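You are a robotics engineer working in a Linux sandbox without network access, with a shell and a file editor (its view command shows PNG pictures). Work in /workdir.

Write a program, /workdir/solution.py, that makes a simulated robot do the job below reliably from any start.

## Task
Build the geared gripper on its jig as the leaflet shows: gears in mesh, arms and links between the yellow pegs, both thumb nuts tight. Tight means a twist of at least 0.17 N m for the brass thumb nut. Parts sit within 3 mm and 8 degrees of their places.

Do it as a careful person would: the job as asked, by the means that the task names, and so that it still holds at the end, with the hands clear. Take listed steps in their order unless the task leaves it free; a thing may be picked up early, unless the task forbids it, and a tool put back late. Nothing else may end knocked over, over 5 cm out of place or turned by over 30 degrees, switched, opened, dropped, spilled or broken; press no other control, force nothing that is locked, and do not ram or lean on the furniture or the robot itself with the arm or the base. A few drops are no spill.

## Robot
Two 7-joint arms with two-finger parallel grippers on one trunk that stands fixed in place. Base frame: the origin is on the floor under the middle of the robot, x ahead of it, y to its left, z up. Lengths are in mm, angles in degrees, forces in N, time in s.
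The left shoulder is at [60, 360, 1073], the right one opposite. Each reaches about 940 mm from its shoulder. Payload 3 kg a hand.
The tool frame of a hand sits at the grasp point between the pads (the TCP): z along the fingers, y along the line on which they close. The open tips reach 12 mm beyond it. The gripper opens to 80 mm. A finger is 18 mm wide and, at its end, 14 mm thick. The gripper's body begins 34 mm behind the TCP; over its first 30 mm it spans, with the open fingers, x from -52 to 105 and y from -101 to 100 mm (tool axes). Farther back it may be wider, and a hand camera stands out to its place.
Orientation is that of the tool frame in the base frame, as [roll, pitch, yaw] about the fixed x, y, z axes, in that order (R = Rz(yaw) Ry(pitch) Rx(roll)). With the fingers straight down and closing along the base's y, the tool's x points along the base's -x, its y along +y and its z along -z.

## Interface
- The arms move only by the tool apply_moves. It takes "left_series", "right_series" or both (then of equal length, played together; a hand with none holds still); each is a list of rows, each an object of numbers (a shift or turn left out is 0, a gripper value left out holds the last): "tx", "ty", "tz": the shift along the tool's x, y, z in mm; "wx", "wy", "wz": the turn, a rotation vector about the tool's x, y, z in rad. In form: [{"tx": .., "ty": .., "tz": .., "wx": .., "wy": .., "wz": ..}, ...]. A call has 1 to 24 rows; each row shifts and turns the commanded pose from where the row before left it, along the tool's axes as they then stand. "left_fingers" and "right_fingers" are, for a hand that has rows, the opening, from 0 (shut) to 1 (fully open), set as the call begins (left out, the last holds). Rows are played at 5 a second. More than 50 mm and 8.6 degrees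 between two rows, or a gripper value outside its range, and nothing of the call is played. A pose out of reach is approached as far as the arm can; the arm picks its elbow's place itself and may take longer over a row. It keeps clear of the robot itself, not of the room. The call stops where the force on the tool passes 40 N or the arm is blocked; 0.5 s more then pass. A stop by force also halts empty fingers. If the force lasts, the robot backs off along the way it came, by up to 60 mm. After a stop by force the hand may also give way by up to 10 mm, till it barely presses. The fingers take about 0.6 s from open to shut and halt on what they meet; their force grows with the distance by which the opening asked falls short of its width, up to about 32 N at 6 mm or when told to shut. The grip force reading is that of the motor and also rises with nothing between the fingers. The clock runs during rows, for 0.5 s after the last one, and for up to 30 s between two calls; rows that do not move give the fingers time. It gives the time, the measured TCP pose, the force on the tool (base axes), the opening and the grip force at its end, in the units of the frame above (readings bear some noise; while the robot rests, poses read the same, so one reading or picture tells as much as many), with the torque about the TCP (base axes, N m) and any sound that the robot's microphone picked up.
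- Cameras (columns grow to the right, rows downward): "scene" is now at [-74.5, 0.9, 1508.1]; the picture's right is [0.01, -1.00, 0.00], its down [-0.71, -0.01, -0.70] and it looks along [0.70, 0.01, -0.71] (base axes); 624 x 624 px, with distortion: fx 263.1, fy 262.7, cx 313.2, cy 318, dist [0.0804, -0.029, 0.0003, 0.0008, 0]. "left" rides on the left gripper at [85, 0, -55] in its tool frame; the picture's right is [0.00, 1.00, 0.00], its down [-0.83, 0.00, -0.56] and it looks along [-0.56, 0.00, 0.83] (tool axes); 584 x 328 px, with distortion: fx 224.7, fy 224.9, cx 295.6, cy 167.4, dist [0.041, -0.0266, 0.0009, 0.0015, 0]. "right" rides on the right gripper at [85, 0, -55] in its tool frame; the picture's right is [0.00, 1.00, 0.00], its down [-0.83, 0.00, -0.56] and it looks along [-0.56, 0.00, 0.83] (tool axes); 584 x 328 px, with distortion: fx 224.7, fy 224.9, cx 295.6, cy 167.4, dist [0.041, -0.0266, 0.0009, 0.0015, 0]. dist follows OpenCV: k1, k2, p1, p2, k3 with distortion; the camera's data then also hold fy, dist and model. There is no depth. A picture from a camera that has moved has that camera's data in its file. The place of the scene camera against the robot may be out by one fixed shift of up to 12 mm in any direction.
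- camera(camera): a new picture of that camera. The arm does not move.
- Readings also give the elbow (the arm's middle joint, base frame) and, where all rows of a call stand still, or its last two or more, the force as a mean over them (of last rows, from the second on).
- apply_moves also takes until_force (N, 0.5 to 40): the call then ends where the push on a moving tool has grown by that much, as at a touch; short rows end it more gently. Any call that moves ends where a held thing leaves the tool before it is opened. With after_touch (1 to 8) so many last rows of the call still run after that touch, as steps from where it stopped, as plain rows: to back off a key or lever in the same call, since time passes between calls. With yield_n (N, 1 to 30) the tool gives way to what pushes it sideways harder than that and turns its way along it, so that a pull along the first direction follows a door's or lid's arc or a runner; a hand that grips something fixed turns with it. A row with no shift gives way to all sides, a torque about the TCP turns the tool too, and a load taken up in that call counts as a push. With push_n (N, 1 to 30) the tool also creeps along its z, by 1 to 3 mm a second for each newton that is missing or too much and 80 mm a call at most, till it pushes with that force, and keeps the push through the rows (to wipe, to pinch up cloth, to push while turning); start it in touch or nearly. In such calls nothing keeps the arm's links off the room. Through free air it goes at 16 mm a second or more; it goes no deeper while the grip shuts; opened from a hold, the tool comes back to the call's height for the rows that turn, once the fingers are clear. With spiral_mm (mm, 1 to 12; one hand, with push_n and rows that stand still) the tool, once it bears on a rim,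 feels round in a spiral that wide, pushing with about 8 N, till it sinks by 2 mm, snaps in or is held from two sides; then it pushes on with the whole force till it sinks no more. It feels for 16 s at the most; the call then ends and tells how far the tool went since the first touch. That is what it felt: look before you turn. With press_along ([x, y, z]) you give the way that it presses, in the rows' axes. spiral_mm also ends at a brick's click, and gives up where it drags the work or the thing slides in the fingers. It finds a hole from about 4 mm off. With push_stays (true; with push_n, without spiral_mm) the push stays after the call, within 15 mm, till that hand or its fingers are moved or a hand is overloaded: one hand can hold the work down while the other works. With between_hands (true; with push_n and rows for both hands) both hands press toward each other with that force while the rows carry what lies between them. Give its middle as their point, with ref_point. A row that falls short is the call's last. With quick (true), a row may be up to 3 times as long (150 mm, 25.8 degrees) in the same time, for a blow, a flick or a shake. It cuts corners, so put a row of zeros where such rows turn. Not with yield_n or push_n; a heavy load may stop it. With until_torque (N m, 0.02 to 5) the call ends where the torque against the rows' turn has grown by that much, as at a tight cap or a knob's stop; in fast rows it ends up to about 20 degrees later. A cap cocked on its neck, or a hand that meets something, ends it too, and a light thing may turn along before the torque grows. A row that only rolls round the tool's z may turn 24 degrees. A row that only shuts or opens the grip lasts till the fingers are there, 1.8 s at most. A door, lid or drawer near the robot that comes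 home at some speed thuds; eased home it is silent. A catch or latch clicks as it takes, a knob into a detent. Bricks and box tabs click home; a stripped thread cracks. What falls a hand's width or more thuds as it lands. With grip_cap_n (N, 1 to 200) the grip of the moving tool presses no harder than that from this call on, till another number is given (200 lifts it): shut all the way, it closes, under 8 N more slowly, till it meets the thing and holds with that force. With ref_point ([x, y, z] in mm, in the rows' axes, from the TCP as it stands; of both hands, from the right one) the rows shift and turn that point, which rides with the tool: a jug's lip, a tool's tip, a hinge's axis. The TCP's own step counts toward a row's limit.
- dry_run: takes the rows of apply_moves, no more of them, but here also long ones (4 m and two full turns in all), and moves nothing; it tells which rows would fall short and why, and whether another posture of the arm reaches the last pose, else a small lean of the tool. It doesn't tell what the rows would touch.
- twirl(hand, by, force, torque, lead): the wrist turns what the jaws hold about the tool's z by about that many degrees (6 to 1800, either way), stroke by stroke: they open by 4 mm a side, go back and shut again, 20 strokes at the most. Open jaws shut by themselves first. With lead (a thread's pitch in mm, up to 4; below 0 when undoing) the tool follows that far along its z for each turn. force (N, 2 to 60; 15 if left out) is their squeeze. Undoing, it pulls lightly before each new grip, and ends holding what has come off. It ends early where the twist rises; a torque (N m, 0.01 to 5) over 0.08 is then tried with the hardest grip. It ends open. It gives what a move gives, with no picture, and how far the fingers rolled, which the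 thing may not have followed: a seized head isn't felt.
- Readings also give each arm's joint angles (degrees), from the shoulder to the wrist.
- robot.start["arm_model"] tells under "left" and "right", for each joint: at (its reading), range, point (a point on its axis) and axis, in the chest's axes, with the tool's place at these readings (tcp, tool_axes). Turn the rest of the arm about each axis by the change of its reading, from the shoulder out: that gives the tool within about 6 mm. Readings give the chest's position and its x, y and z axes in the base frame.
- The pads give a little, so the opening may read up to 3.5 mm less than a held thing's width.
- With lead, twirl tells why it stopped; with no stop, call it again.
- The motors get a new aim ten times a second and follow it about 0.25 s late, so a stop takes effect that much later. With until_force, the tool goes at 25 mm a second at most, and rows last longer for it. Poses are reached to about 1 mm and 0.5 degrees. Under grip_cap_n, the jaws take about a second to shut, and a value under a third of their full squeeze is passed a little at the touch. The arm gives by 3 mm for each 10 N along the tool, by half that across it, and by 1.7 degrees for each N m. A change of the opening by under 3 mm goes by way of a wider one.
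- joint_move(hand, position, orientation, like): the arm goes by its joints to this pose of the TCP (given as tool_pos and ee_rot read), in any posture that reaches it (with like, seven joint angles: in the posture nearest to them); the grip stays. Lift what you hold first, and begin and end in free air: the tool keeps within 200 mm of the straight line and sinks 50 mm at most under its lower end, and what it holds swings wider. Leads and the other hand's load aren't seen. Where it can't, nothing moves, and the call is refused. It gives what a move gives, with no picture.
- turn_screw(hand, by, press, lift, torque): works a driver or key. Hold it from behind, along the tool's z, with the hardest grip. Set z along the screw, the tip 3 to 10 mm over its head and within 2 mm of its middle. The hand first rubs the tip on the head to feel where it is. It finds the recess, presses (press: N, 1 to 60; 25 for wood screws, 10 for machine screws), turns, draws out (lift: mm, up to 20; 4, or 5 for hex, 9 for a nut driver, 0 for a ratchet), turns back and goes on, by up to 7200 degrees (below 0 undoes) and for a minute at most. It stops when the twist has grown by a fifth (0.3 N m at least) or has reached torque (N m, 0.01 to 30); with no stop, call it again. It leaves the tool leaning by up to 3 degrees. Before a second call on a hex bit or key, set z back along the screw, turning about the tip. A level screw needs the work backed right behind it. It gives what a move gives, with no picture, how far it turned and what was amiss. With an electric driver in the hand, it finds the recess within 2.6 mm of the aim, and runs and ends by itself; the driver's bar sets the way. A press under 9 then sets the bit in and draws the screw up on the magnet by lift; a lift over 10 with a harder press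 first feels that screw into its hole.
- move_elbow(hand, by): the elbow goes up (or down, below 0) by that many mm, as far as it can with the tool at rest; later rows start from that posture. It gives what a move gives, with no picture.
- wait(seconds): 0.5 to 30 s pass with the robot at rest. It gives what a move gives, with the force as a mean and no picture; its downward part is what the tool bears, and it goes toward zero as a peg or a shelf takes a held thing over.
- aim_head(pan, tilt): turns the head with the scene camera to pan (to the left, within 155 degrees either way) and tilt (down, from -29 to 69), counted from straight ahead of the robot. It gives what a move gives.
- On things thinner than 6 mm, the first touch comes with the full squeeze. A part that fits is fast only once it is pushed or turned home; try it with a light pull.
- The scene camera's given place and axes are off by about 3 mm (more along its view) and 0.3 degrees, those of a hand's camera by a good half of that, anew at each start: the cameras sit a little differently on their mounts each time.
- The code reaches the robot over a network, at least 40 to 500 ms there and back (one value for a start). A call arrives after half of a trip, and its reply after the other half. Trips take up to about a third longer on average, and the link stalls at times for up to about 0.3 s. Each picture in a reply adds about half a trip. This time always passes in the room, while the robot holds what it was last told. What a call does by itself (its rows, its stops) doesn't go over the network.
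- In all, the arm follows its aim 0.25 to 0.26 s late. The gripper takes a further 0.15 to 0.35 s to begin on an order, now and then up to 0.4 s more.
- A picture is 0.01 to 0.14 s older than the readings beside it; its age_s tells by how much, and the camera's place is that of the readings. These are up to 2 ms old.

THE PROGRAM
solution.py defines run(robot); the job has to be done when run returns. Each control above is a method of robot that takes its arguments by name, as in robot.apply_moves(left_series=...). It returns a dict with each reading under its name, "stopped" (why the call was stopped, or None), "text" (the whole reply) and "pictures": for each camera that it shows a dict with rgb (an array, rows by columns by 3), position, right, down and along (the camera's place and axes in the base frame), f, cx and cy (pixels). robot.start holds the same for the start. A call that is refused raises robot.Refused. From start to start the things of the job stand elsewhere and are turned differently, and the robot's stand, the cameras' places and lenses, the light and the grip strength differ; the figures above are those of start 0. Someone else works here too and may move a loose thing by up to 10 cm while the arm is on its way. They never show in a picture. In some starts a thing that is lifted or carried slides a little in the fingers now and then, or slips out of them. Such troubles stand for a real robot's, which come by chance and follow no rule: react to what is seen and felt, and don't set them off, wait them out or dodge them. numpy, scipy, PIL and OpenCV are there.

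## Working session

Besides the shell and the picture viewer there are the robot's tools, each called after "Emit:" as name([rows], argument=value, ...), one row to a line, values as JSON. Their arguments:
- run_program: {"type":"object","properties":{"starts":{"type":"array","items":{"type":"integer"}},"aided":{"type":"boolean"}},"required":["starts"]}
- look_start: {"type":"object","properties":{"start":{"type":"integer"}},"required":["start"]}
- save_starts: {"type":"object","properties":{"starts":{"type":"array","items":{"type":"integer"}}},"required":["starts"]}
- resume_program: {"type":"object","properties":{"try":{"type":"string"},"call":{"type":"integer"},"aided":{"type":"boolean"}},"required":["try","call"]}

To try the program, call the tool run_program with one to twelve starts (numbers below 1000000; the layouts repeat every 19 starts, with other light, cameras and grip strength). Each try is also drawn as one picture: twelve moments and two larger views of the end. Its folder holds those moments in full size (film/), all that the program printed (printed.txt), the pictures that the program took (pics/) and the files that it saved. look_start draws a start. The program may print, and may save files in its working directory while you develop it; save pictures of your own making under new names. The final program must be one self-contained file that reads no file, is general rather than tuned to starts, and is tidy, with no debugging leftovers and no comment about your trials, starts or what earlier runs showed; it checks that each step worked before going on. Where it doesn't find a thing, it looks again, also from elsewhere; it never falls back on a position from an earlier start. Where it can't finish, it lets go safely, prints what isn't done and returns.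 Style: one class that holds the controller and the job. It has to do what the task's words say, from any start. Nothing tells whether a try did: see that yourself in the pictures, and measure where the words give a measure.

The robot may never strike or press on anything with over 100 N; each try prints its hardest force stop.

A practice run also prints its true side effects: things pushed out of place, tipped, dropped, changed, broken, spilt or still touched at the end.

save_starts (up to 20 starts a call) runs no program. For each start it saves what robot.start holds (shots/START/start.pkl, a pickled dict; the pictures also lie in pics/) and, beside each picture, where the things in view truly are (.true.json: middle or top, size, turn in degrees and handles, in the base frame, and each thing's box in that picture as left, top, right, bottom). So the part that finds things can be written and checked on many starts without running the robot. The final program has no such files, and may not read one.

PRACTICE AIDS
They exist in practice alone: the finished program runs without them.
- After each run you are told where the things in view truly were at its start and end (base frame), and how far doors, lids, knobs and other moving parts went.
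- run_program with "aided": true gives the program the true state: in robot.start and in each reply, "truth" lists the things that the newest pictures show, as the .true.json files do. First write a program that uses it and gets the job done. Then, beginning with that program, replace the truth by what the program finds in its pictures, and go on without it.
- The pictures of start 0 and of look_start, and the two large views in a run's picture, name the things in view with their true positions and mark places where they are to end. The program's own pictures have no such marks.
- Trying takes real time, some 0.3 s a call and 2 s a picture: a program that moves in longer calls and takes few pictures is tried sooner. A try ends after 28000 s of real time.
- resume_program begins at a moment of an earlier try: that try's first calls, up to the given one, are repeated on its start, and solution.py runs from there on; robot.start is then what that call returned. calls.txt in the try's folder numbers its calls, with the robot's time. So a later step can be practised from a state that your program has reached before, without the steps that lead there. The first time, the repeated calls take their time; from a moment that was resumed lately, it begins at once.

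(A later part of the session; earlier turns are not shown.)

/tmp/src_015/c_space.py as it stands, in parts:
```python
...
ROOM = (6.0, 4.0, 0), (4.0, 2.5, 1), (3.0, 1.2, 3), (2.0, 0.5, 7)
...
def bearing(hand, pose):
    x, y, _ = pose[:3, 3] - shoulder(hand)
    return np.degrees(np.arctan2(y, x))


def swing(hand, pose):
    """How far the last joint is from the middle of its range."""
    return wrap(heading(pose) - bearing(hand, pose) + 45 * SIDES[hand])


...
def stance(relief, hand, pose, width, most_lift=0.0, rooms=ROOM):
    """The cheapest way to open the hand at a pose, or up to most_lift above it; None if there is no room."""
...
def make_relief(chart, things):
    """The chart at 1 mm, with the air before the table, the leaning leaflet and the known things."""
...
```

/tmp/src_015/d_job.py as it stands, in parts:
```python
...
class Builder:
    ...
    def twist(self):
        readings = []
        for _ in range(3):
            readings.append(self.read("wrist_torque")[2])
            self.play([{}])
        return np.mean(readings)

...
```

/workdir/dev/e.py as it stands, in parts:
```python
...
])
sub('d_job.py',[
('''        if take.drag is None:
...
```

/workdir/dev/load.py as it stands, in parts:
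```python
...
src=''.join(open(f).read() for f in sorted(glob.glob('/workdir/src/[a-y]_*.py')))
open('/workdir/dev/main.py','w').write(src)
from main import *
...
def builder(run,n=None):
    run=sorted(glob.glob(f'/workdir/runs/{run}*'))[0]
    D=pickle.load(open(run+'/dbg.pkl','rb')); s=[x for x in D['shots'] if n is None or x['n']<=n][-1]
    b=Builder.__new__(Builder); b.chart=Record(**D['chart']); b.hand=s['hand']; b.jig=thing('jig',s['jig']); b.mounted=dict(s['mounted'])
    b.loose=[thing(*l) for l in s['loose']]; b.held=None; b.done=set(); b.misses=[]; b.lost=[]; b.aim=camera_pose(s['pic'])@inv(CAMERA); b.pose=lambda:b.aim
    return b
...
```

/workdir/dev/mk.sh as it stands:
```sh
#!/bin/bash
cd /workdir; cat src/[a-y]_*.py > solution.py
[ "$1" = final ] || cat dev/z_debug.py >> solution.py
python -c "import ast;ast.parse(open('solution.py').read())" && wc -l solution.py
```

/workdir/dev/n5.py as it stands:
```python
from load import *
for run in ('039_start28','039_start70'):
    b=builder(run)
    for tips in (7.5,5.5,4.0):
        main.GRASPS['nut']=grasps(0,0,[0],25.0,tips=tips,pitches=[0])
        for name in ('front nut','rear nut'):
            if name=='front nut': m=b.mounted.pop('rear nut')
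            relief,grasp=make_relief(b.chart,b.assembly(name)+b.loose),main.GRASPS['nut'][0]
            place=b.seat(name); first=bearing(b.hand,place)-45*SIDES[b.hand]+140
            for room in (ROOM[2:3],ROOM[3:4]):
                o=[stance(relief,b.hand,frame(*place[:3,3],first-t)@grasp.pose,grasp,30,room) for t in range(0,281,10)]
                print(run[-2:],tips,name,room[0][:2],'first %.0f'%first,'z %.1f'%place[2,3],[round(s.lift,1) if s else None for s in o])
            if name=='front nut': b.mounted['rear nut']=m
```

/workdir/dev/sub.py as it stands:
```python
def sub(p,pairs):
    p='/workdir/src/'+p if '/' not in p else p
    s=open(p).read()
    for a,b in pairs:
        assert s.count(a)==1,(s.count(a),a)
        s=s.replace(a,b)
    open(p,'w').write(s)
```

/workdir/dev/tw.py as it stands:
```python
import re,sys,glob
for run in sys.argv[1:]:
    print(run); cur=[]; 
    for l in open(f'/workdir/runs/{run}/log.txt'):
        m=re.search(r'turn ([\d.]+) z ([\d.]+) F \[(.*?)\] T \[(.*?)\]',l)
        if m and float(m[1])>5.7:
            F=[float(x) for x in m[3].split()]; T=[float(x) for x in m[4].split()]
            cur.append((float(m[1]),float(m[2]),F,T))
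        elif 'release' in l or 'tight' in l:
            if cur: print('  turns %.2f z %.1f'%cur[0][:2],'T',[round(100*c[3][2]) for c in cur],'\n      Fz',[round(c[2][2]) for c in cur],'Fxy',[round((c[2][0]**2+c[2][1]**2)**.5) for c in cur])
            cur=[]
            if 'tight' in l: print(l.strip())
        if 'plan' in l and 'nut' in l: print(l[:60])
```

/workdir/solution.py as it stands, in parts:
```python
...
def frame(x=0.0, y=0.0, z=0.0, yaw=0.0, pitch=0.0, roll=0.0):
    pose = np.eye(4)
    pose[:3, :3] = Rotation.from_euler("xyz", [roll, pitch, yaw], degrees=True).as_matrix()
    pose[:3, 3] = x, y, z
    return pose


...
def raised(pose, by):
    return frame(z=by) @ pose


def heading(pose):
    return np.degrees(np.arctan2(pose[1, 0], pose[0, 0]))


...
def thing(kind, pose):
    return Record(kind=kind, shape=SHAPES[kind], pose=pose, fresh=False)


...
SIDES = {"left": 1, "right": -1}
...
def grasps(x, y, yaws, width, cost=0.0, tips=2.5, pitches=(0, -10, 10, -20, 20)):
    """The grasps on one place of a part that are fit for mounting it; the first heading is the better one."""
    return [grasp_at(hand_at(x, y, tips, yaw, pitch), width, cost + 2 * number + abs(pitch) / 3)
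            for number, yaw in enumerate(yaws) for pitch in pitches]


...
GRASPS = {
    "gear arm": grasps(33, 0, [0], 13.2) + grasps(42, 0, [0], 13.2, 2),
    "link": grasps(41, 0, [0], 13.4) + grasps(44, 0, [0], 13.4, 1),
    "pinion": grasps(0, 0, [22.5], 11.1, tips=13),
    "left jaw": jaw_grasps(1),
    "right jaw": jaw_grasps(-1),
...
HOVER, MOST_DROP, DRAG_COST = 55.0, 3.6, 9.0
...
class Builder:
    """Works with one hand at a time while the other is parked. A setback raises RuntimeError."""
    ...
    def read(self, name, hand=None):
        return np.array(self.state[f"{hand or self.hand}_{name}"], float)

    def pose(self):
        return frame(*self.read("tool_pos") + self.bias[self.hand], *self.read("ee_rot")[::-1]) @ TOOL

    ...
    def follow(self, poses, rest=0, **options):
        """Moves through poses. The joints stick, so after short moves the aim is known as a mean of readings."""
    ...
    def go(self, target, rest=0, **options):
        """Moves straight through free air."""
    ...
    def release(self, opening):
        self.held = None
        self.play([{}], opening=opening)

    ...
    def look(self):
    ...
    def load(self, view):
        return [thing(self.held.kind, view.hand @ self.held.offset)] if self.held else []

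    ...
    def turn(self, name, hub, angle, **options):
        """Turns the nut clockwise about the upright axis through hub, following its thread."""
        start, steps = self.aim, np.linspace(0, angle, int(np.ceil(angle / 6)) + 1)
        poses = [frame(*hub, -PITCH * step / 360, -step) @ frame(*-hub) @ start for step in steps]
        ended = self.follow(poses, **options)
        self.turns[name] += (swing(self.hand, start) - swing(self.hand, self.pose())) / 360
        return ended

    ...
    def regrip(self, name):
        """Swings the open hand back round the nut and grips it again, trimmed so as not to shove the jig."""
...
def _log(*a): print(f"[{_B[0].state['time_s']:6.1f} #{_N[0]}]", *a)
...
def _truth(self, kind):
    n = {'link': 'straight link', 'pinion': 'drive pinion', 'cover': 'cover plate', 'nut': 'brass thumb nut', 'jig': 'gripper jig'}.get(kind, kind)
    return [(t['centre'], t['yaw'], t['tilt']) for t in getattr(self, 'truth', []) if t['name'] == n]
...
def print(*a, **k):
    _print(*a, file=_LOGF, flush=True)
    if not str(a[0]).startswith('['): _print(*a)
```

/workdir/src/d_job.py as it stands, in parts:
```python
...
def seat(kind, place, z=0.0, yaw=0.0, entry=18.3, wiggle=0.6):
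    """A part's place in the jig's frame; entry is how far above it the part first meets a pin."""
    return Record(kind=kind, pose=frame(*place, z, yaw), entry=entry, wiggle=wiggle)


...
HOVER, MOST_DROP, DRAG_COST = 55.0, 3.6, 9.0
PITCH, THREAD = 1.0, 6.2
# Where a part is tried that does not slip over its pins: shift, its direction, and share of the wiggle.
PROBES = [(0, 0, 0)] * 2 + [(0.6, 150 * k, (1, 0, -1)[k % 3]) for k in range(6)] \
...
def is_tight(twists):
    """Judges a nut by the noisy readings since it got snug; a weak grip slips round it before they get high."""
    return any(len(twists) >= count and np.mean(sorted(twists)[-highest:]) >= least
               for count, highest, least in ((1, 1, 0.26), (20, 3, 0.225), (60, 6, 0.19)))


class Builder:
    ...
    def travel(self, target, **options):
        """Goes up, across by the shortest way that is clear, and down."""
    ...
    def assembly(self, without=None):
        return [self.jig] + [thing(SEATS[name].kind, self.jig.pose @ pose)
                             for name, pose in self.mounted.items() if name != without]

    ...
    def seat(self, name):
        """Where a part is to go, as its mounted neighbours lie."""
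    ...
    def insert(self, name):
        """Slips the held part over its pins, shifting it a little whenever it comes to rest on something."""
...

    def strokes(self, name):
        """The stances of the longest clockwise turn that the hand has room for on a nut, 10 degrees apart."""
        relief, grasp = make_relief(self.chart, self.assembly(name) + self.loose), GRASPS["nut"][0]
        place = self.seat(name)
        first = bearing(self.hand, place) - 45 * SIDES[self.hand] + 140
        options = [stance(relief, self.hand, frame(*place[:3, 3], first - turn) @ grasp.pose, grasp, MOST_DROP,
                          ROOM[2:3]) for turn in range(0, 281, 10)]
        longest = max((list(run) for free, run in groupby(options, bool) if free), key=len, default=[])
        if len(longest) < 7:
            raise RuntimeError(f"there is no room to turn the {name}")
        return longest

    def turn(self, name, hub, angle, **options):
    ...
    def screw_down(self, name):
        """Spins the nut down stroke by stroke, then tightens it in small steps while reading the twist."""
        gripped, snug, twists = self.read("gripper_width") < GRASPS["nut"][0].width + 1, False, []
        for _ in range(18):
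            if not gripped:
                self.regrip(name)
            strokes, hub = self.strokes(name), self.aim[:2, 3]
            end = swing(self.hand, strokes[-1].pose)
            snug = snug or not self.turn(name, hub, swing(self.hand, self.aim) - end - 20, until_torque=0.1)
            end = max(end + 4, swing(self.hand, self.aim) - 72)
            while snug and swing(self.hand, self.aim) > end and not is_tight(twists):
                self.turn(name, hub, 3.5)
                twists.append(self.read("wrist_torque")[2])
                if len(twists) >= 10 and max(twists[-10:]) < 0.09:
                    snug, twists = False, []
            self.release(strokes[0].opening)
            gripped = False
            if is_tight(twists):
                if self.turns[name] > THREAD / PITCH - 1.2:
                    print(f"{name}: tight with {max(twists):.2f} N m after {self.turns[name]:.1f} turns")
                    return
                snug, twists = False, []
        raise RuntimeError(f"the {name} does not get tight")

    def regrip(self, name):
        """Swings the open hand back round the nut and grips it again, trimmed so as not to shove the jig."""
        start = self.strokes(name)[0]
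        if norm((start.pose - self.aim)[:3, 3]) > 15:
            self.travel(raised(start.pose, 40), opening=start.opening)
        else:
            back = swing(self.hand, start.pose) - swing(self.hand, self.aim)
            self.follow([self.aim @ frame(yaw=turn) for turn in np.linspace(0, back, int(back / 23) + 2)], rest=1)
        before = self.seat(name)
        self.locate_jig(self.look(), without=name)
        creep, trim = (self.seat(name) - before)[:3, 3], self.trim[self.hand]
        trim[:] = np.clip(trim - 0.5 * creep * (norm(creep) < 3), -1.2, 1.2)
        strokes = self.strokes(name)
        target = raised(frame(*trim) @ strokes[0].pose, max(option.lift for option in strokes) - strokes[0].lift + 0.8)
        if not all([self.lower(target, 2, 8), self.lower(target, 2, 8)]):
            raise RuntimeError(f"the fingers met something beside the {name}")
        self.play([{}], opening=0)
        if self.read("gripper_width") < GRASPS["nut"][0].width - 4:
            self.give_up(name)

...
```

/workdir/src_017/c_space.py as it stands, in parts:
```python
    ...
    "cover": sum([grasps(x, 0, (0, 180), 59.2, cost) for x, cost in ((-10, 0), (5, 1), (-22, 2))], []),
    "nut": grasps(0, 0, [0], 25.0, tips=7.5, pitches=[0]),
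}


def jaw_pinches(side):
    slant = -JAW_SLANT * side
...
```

```bash
cd /workdir; cat > dev/state.py <<'EOF'
import pickle,base64,zlib,sys
D=pickle.load(open(f'/workdir/runs/{sys.argv[1]}/dbg.pkl','rb')); s=D['shots'][-1]
cor={h:[x for x in D['shots'] if x['hand']==h][-1]['cor'] for h in ('left','right')}; g={h:[x for x in D['shots'] if x['hand']==h][-1]['gains'] for h in ('left','right')}
print('_STATE=%r'%base64.b64encode(zlib.compress(pickle.dumps(dict(chart=D['chart'],jig=s['jig'],mounted=s['mounted'],hand=s['hand'],cor=cor,gains=g)))))
print('''def _restore(spy):
    import base64,zlib
    S=_pk.loads(zlib.decompress(base64.b64decode(_STATE)))
    st=dict(spy.start); st['pictures']={h:spy.r.camera(camera=h)['pictures'][h] for h in SIDES}; spy.start=st
    b=Builder(spy); b.chart=Record(**S['chart']); b.jig=thing('jig',S['jig']); b.mounted=S['mounted']; b.hand=S['hand']; b.correction=S['cor']; b.gains=S['gains']; b.aim=b.pose(); b.turns={'front nut':6,'rear nut':6}
    return b
def _run(spy): scenario(_restore(spy))''')
EOF
cat > dev/sc8.py <<'EOF'
def scenario(b):
    def yaw(tag):
        b.look(); t=[t for t in b.truth if t['name']=='brass thumb nut']; t=min(t,key=lambda t:norm(np.array(t['centre'][:2])-b.pose()[:2,3]))
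        _log('X',name,'yaw',t['yaw'],'hand %.0f z %.1f'%(heading(b.pose()),b.pose()[2,3]),'grip',b.read('gripper_force'),'w',b.read('gripper_width'),'jig',_truth(b,'jig')[0][:2],tag)
    def steps(tag,n=24,a=3.5):
        T=[]; hub=b.aim[:2,3]
        for k in range(n): b.turn(name,hub,a); T.append(round(100*b.read('wrist_torque')[2]))
        yaw(f'{tag} T {T}')
    def again(tips,most=0.0):
        global MOST_DROP
        GRASPS['nut']=grasps(0,0,[0],25.0,tips=tips,pitches=[0]); MOST_DROP=most
        b.release(31); b.regrip(name)
    def loosen(a=30):
        b.follow([b.aim@frame(yaw=t) for t in np.linspace(0,a,8)]); yaw('loosened')
    name='rear nut'
    again(7.5); yaw('start'); steps('7.5')
    again(3.2); steps('3.2')
    again(3.2); b.turn(name,b.aim[:2,3],90); yaw('continuous')
    again(3.2); b.follow([b.aim@frame(yaw=-t) for t in np.arange(0,93,23.)]); yaw('fast')
    for tips in (10.4,7.5,3.2,10.4,7.5,3.2):
        loosen(50); again(tips); yaw('gripped'); steps(str(tips),28)
    b.release(31); b.go(raised(b.aim,50))
    name='front nut'
    again(3.2); yaw('start'); steps('3.2',20)
    b.release(31); b.go(raised(b.aim,50))
EOF
dev/mk.sh; cat dev/sc8.py >> solution.py; python dev/state.py 039_start28 >> solution.py; wc -c solution.py
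```

```text
1863 solution.py
229121 solution.py
```

Emit:
resume_program(try="039_start28", call=687, aided=true)

```text
start 28: the program ran to its end; ended at 1277 s after 124 calls; force stops 0; side effects: none; picture: runs/040_start28/film.png
truly, at the start (base frame, mm): gear arm middle [565.0, 184.0, 750.0], turned -4.0 degrees; straight link middle [721.0, -49.0, 750.0], turned 3.0 degrees; left jaw middle [706.0, -157.0, 751.0], turned 160.0 degrees; gear arm middle [601.0, 294.0, 750.0], turned -25.0 degrees; straight link middle [636.0, -70.0, 750.0], turned -17.0 degrees; right jaw middle [557.0, -196.0, 751.0], turned -39.0 degrees; drive pinion middle [800.0, -221.0, 753.0], turned -157.0 degrees; cover plate middle [710.0, 157.0, 744.0], turned -84.0 degrees; brass thumb nut middle [707.0, 272.0, 747.0], turned 100.0 degrees; brass thumb nut middle [749.0, 322.0, 747.0], turned -158.0 degrees; blue lead middle [603.0, 445.0, 743.0]; ink pad middle [600.0, -400.0, 808.0], turned -90.0 degrees; gripper jig middle [667.0, 40.0, 762.0], turned -90.0 degrees; blue plug middle [692.0, 419.0, 746.0], turned -90.0 degrees; blue plug middle [692.0, 471.0, 746.0], turned -90.0 degrees; rubber stamp middle [760.0, -390.0, 839.0], turned -90.0 degrees
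truly, at the end (base frame, mm): gear arm middle [646.0, 69.0, 768.0], turned 38.0 degrees; straight link middle [687.0, 18.0, 768.0], turned -36.0 degrees; left jaw middle [708.0, 74.0, 777.0], turned -91.0 degrees; gear arm middle [648.0, 11.0, 768.0], turned -36.0 degrees; straight link middle [687.0, 63.0, 768.0], turned 38.0 degrees; right jaw middle [709.0, 8.0, 777.0], turned -88.0 degrees; drive pinion middle [602.0, 19.0, 771.0], turned -50.0 degrees; cover plate middle [634.0, 40.0, 770.0], turned -89.0 degrees; brass thumb nut middle [657.0, 40.0, 782.0], turned 154.0 degrees; brass thumb nut middle [602.0, 54.0, 782.0], turned -53.0 degrees; gripper jig middle [670.0, 40.0, 762.0], turned -89.0 degrees; gripper leaflet middle [838.0, 40.0, 889.0], turned -90.0 degrees; ink pad middle [600.0, -400.0, 808.0], turned -90.0 degrees; test card middle [580.0, -570.0, 800.0], turned -85.0 degrees; blue plug middle [692.0, 419.0, 746.0], turned -90.0 degrees; rubber stamp middle [760.0, -390.0, 839.0], turned -90.0 degrees
Traceback (most recent call last):
  File "solution.py", line 1856, in run
    try: _run(_Spy(robot))
         ~~~~^^^^^^^^^^^^^
  File "solution.py", line 1896, in _run
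    def _run(spy): scenario(_restore(spy))
                   ~~~~~~~~^^^^^^^^^^^^^^^
  File "solution.py", line 1884, in scenario
    loosen(50); again(tips); yaw('gripped'); steps(str(tips),28)
                ~~~~~^^^^^^
  File "solution.py", line 1875, in again
    b.release(31); b.regrip(name)
                   ~~~~~~~~^^^^^^
  File "solution.py", line 1705, in regrip
    self.follow([self.aim @ frame(yaw=turn) for turn in np.linspace(0, back, int(back / 23) + 2)], rest=1)
    ~~~~~~~~~~~^^^^^^^^^^^^^^^^^^^^^^^^^^^^^^^^^^^^^^^^^^^^^^^^^^^^^^^^^^^^^^^^^^^^^^^^^^^^^^^^^^^^^^^^^^^
  File "solution.py", line 1048, in follow
    asked = poses[-1] if ended else min(poses, key=lambda pose: norm((pose - reached)[:3, 3]))
            ~~~~~^^^^
IndexError: list index out of range
```

```bash
cd /workdir; grep " X " runs/040_start28/log.txt | cut -c1-300; uptime; ps aux --sort=-%cpu | head -5 | cut -c1-150; ls -la --time-style=full-iso runs/040_start28 runs/040_start28/pics | head -30; ls -la --time-style=full-iso dev/sc8.py dev/n5.py dev/tw.py
```

```text
[1155.6 #8] X rear nut yaw -50.0 hand -35 z 795.2 grip 21.3 w 23.7 jig ([666.0, 40.0, 762.0], -90.0) start
[1179.1 #33] X rear nut yaw -51.0 hand -119 z 795.3 grip 21.0 w 23.7 jig ([666.0, 40.0, 762.0], -90.0) 7.5 T [14, 18, 14, 15, 5, 9, 6, 4, 15, 22, 17, 16, 13, 8, 6, -3, 5, 11, 15, 11, 9, 6, 9, -3]
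[1209.9 #64] X rear nut yaw -53.0 hand -119 z 789.9 grip 21.0 w 24.1 jig ([666.0, 40.0, 762.0], -90.0) 3.2 T [20, 24, 20, 6, 1, -2, 4, -1, 15, 20, 21, 13, 10, 1, 10, 6, -1, 12, 21, 15, 15, 12, 8, 6]
[1220.9 #72] X rear nut yaw -54.0 hand -125 z 790.0 grip 21.0 w 24.0 jig ([666.0, 40.0, 762.0], -90.0) continuous
[1230.1 #80] X rear nut yaw -54.0 hand -127 z 790.4 grip 21.1 w 23.7 jig ([666.0, 40.0, 762.0], -90.0) fast
[1232.7 #82] X rear nut yaw -54.0 hand -77 z 789.8 grip 21.1 w 24.6 jig ([666.0, 40.0, 762.0], -90.0) loosened
[1242.5 #89] X rear nut yaw -52.0 hand 65 z 796.1 grip 20.8 w 24.4 jig ([671.0, 40.0, 762.0], -89.0) gripped
[1271.5 #118] X rear nut yaw -54.0 hand -33 z 796.3 grip 20.9 w 24.0 jig ([670.0, 40.0, 762.0], -89.0) 10.4 T [9, 6, 10, 17, 25, 16, 10, 10, 3, 1, -3, 7, 12, 15, 11, 6, 5, -5, 4, -2, 9, 10, 13, 15, 14, 9, 4, -2]
[1274.0 #120] X rear nut yaw -53.0 hand 17 z 796.6 grip 20.7 w 23.9 jig ([670.0, 40.0, 762.0], -89.0) loosened
 15:42:57 up  3:18,  0 users,  load average: 0.07, 0.02, 0.00
USER       PID %CPU %MEM    VSZ   RSS TTY      STAT START   TIME COMMAND
root         1  0.3  0.3  65380 13020 ?        S<Ll 12:23   0:43 /process_api --firecracker-init --addr 0.0.0.0:2024 --max-ws-buffer-size 32768 --bloc
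root      4117  0.1  0.0      0     0 ?        I    15:32   0:01 [kdamond.0]
root      4118  0.0  0.0      0     0 ?        I    15:37   0:00 [kworker/1:0-events]
runs/040_start28:
total 2636
drwxr-xr-x   4 agent agent    4096 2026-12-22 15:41:01.375421384 +0000 .
drwxr-xr-x 125 agent agent    4096 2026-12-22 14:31:24.695221713 +0000 ..
-rw-r--r--   1 agent agent   18937 1970-01-01 00:00:00.000000000 +0000 calls.txt
-rw-r--r--   1 agent agent 1405576 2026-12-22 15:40:18.805177815 +0000 dbg.pkl
drwxr-xr-x   2 agent agent    4096 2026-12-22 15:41:01.359421384 +0000 film
-rw-r--r--   1 agent agent 1010319 1970-01-01 00:00:00.000000000 +0000 film.png
-rw-r--r--   1 agent agent    8050 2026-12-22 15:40:18.799419349 +0000 log.txt
drwxr-xr-x   2 agent agent    4096 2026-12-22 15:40:13.710384283 +0000 pics
-rw-r--r--   1 agent agent     957 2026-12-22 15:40:18.799419349 +0000 printed.txt
-rw-r--r--   1 agent agent  229121 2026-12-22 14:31:24.699510957 +0000 solution.py

runs/040_start28/pics:
total 3708
drwxr-xr-x 2 agent agent   4096 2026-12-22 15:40:13.710384283 +0000 .
drwxr-xr-x 4 agent agent   4096 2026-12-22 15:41:01.375421384 +0000 ..
-rw-r--r-- 1 agent agent    270 1970-01-01 00:00:00.000000000 +0000 749_left.json
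-rw-r--r-- 1 agent agent 236527 1970-01-01 00:00:00.000000000 +0000 749_left.png
-rw-r--r-- 1 agent agent    273 1970-01-01 00:00:00.000000000 +0000 750_right.json
-rw-r--r-- 1 agent agent 236303 1970-01-01 00:00:00.000000000 +0000 750_right.png
-rw-r--r-- 1 agent agent    274 1970-01-01 00:00:00.000000000 +0000 754_left.json
-rw-r--r-- 1 agent agent 239908 1970-01-01 00:00:00.000000000 +0000 754_left.png
-rw-r--r-- 1 agent agent    274 1970-01-01 00:00:00.000000000 +0000 758_left.json
-rw-r--r-- 1 agent agent 228052 1970-01-01 00:00:00.000000000 +0000 758_left.png
-rw-r--r-- 1 agent agent    275 1970-01-01 00:00:00.000000000 +0000 783_left.json
-rw-r--r-- 1 agent agent 232190 1970-01-01 00:00:00.000000000 +0000 783_left.png
-rw-r--r-- 1 agent agent    274 1970-01-01 00:00:00.000000000 +0000 786_left.json
-rw-r--r-- 1 agent agent 235122 1970-01-01 00:00:00.000000000 +0000 786_left.png
-rw-r--r-- 1 agent agent    276 1970-01-01 00:00:00.000000000 +0000 815_left.json
-rw-r--r-- 1 agent agent  825 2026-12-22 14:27:32.531102949 +0000 dev/n5.py
-rw-r--r-- 1 agent agent 1334 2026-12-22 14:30:26.115541250 +0000 dev/sc8.py
-rw-r--r-- 1 agent agent  726 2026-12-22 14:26:00.491206214 +0000 dev/tw.py
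```

```bash
cd /workdir; cat > /tmp/ed.py <<'EOF'
import sys; sys.path.insert(0,'/workdir/dev')
from sub import sub
sub('c_space.py',[
('''    "nut": grasps(0, 0, [0], 25.0, tips=7.5, pitches=[0]),
}
''','''    "nut": grasps(0, 0, [0], 25.0, tips=7.5, pitches=[0]),
}
# Over a nut's whole rim the pads bear more twist, but the fingers have less room to turn.
DEEP_GRASP = grasps(0, 0, [0], 25.0, tips=3.2, pitches=[0])[0]
'''),
])
sub('d_job.py',[
('''    def strokes(self, name):
        """The stances of the longest clockwise turn that the hand has room for on a nut, 10 degrees apart."""
        relief, grasp = make_relief(self.chart, self.assembly(name) + self.loose), GRASPS["nut"][0]
        place = self.seat(name)
        first = bearing(self.hand, place) - 45 * SIDES[self.hand] + 140
        options = [stance(relief, self.hand, frame(*place[:3, 3], first - turn) @ grasp.pose, grasp, MOST_DROP,
                          ROOM[2:3]) for turn in range(0, 281, 10)]
        longest = max((list(run) for free, run in groupby(options, bool) if free), key=len, default=[])
        if len(longest) < 7:
            raise RuntimeError(f"there is no room to turn the {name}")
        return longest
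''','''    def strokes(self, name, deep=False):
        """The stances of the longest clockwise turn that the hand has room for on a nut, 10 degrees apart."""
        relief, place = make_relief(self.chart, self.assembly(name) + self.loose), self.seat(name)
        grasp, most_lift = (DEEP_GRASP, 0.5) if deep else (GRASPS["nut"][0], MOST_DROP)
        first = bearing(self.hand, place) - 45 * SIDES[self.hand] + 140
        options = [stance(relief, self.hand, frame(*place[:3, 3], first - turn) @ grasp.pose, grasp, most_lift,
                          ROOM[2:3]) for turn in range(0, 281, 10)]
        longest = max((list(run) for free, run in groupby(options, bool) if free), key=len, default=[])
        if len(longest) < 7:
            raise RuntimeError(f"there is no room to turn the {name}")
        return longest[1:-1] if deep else longest
'''),
('''        """Spins the nut down stroke by stroke, then tightens it in small steps while reading the twist."""
        gripped, snug, twists = self.read("gripper_width") < GRASPS["nut"][0].width + 1, False, []
        for _ in range(18):
            if not gripped:
                self.regrip(name)
            strokes, hub = self.strokes(name), self.aim[:2, 3]
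            end = swing(self.hand, strokes[-1].pose)
            snug = snug or not self.turn(name, hub, swing(self.hand, self.aim) - end - 20, until_torque=0.1)
            end = max(end + 4, swing(self.hand, self.aim) - 72)
            while snug and swing(self.hand, self.aim) > end and not is_tight(twists):
                self.turn(name, hub, 3.5)
                twists.append(self.read("wrist_torque")[2])
                if len(twists) >= 10 and max(twists[-10:]) < 0.09:
                    snug, twists = False, []
            self.release(strokes[0].opening)
''','''        """Spins the nut down stroke by stroke, then grips it deep and tightens it in steps while reading the twist."""
        gripped, snug, twists = self.read("gripper_width") < GRASPS["nut"][0].width + 1, False, []
        for _ in range(20):
            if not gripped:
                self.regrip(name, snug)
            strokes, hub = self.strokes(name, snug), self.aim[:2, 3]
            room = swing(self.hand, self.aim) - swing(self.hand, strokes[-1].pose)
            steps = min(int(room / TIGHTENING_STEP), 20) if snug else 0
            snug = snug or not self.turn(name, hub, room - 20, until_torque=0.1)
            for _ in range(steps):
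                self.turn(name, hub, TIGHTENING_STEP)
                twists.append(self.read("wrist_torque")[2])
                if len(twists) >= 10 and max(twists[-10:]) < 0.09:
                    snug, twists = False, []
                if not snug or is_tight(twists):
                    break
            self.release(strokes[0].opening)
'''),
('''PITCH, THREAD = 1.0, 6.2
''','''PITCH, THREAD, TIGHTENING_STEP = 1.0, 6.2, 3.5
'''),
('''    def regrip(self, name):
        """Swings the open hand back round the nut and grips it again, trimmed so as not to shove the jig."""
        start = self.strokes(name)[0]
        if norm((start.pose - self.aim)[:3, 3]) > 15:
            self.travel(raised(start.pose, 40), opening=start.opening)
        else:
            back = swing(self.hand, start.pose) - swing(self.hand, self.aim)
            self.follow([self.aim @ frame(yaw=turn) for turn in np.linspace(0, back, int(back / 23) + 2)], rest=1)
''','''    def regrip(self, name, deep):
        """Swings the open hand back round the nut and grips it again, trimmed so as not to shove the jig."""
        start = self.strokes(name, deep)[0]
        step = (start.pose - self.aim)[:3, 3]
        if norm(step) > 15 or step[2] > 1.5:
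            self.travel(raised(start.pose, 40), opening=start.opening)
        else:
            back = swing(self.hand, start.pose) - swing(self.hand, self.aim)
            self.follow([self.aim @ frame(yaw=turn) for turn in np.linspace(0, back, int(abs(back) / 23) + 2)], rest=1)
'''),
('''        strokes = self.strokes(name)
        target = raised(frame(*trim)''','''        strokes = self.strokes(name, deep)
        target = raised(frame(*trim)'''),
])
EOF
python /tmp/ed.py; dev/mk.sh final; awk 'length>120' solution.py; python -m pyflakes solution.py 2>&1 | head -3
cat > dev/n6.py <<'EOF'
from load import *
for run in ('039_start28','039_start70','039_start71'):
    b=builder(run)
    for hand in SIDES:
        b.hand=hand
        for name in ('front nut','rear nut'):
            if name=='front nut': m=b.mounted.pop('rear nut')
            for deep in (False,True):
                try: s=b.strokes(name,deep); print(run[-2:],hand,name,deep,len(s),'%.0f %.0f z %.1f lift %.1f'%(heading(s[0].pose),heading(s[-1].pose),s[0].pose[2,3],max(o.lift for o in s)))
                except RuntimeError as e: print(run[-2:],hand,name,deep,e)
            if name=='front nut': b.mounted['rear nut']=m
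EOF
cd dev; python n6.py; sed -n '/def turn(/,/the whole job/p' ../src/d_job.py
```

```text
1791 solution.py
python3.13: No module named pyflakes
28 left front nut False 29 67 147 z 793.3 lift 0.0
28 left front nut True 27 57 157 z 789.0 lift 0.0
28 left rear nut False 29 65 145 z 793.3 lift 2.9
28 left rear nut True 10 -45 -135 z 789.0 lift 0.0
28 right front nut False 29 -141 -61 z 793.3 lift 0.0
28 right front nut True 27 -151 -51 z 789.0 lift 0.0
28 right rear nut False 29 -137 -57 z 793.3 lift 2.9
28 right rear nut True 10 133 43 z 789.0 lift 0.0
70 left front nut False 29 62 142 z 793.9 lift 0.0
70 left front nut True 27 52 152 z 789.6 lift 0.0
70 left rear nut False 29 60 140 z 793.9 lift 2.9
70 left rear nut True 10 -50 -140 z 789.6 lift 0.0
70 right front nut False 29 -150 -70 z 793.9 lift 0.0
70 right front nut True 27 -160 -60 z 789.6 lift 0.0
70 right rear nut False 29 -147 -67 z 793.9 lift 2.9
70 right rear nut True 10 133 43 z 789.6 lift 0.0
71 left front nut False 29 60 140 z 793.5 lift 0.0
71 left front nut True 27 50 150 z 789.2 lift 0.0
71 left rear nut False 29 58 138 z 793.5 lift 2.9
71 left rear nut True 10 -42 -132 z 789.2 lift 0.0
71 right front nut False 29 -148 -68 z 793.5 lift 0.0
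71 right front nut True 27 -158 -58 z 789.2 lift 0.0
71 right rear nut False 29 -145 -65 z 793.5 lift 2.9
71 right rear nut True 10 135 45 z 789.2 lift 0.0
    def turn(self, name, hub, angle, **options):
        """Turns the nut clockwise about the upright axis through hub, following its thread."""
        start, steps = self.aim, np.linspace(0, angle, int(np.ceil(angle / 6)) + 1)
        poses = [frame(*hub, -PITCH * step / 360, -step) @ frame(*-hub) @ start for step in steps]
        ended = self.follow(poses, **options)
        self.turns[name] += (swing(self.hand, start) - swing(self.hand, self.pose())) / 360
        return ended

    def screw_down(self, name):
        """Spins the nut down stroke by stroke, then grips it deep and tightens it in steps while reading the twist."""
        gripped, snug, twists = self.read("gripper_width") < GRASPS["nut"][0].width + 1, False, []
        for _ in range(20):
            if not gripped:
                self.regrip(name, snug)
            strokes, hub = self.strokes(name, snug), self.aim[:2, 3]
            room = swing(self.hand, self.aim) - swing(self.hand, strokes[-1].pose)
            steps = min(int(room / TIGHTENING_STEP), 20) if snug else 0
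            snug = snug or not self.turn(name, hub, room - 20, until_torque=0.1)
            for _ in range(steps):
                self.turn(name, hub, TIGHTENING_STEP)
                twists.append(self.read("wrist_torque")[2])
                if len(twists) >= 10 and max(twists[-10:]) < 0.09:
                    snug, twists = False, []
                if not snug or is_tight(twists):
                    break
            self.release(strokes[0].opening)
            gripped = False
            if is_tight(twists):
                if self.turns[name] > THREAD / PITCH - 1.2:
                    print(f"{name}: tight with {max(twists):.2f} N m after {self.turns[name]:.1f} turns")
                    return
                snug, twists = False, []
        raise RuntimeError(f"the {name} does not get tight")

    def regrip(self, name, deep):
        """Swings the open hand back round the nut and grips it again, trimmed so as not to shove the jig."""
        start = self.strokes(name, deep)[0]
        step = (start.pose - self.aim)[:3, 3]
        if norm(step) > 15 or step[2] > 1.5:
            self.travel(raised(start.pose, 40), opening=start.opening)
        else:
            back = swing(self.hand, start.pose) - swing(self.hand, self.aim)
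            self.follow([self.aim @ frame(yaw=turn) for turn in np.linspace(0, back, int(abs(back) / 23) + 2)], rest=1)
        before = self.seat(name)
        self.locate_jig(self.look(), without=name)
        creep, trim = (self.seat(name) - before)[:3, 3], self.trim[self.hand]
        trim[:] = np.clip(trim - 0.5 * creep * (norm(creep) < 3), -1.2, 1.2)
        strokes = self.strokes(name, deep)
        target = raised(frame(*trim) @ strokes[0].pose, max(option.lift for option in strokes) - strokes[0].lift + 0.8)
        if not all([self.lower(target, 2, 8), self.lower(target, 2, 8)]):
            raise RuntimeError(f"the fingers met something beside the {name}")
        self.play([{}], opening=0)
        if self.read("gripper_width") < GRASPS["nut"][0].width - 4:
            self.give_up(name)

    # ------------------------------------------------------------ the whole job
```

```bash
cd /workdir; rm -rf src_041; cp -r src src_041; rm -rf runs/039_*/pics runs/040_*/pics runs/038_*/pics; df -h . | tail -1
```

```text
/dev/vda        252G  2.6G   79G   4% /
```

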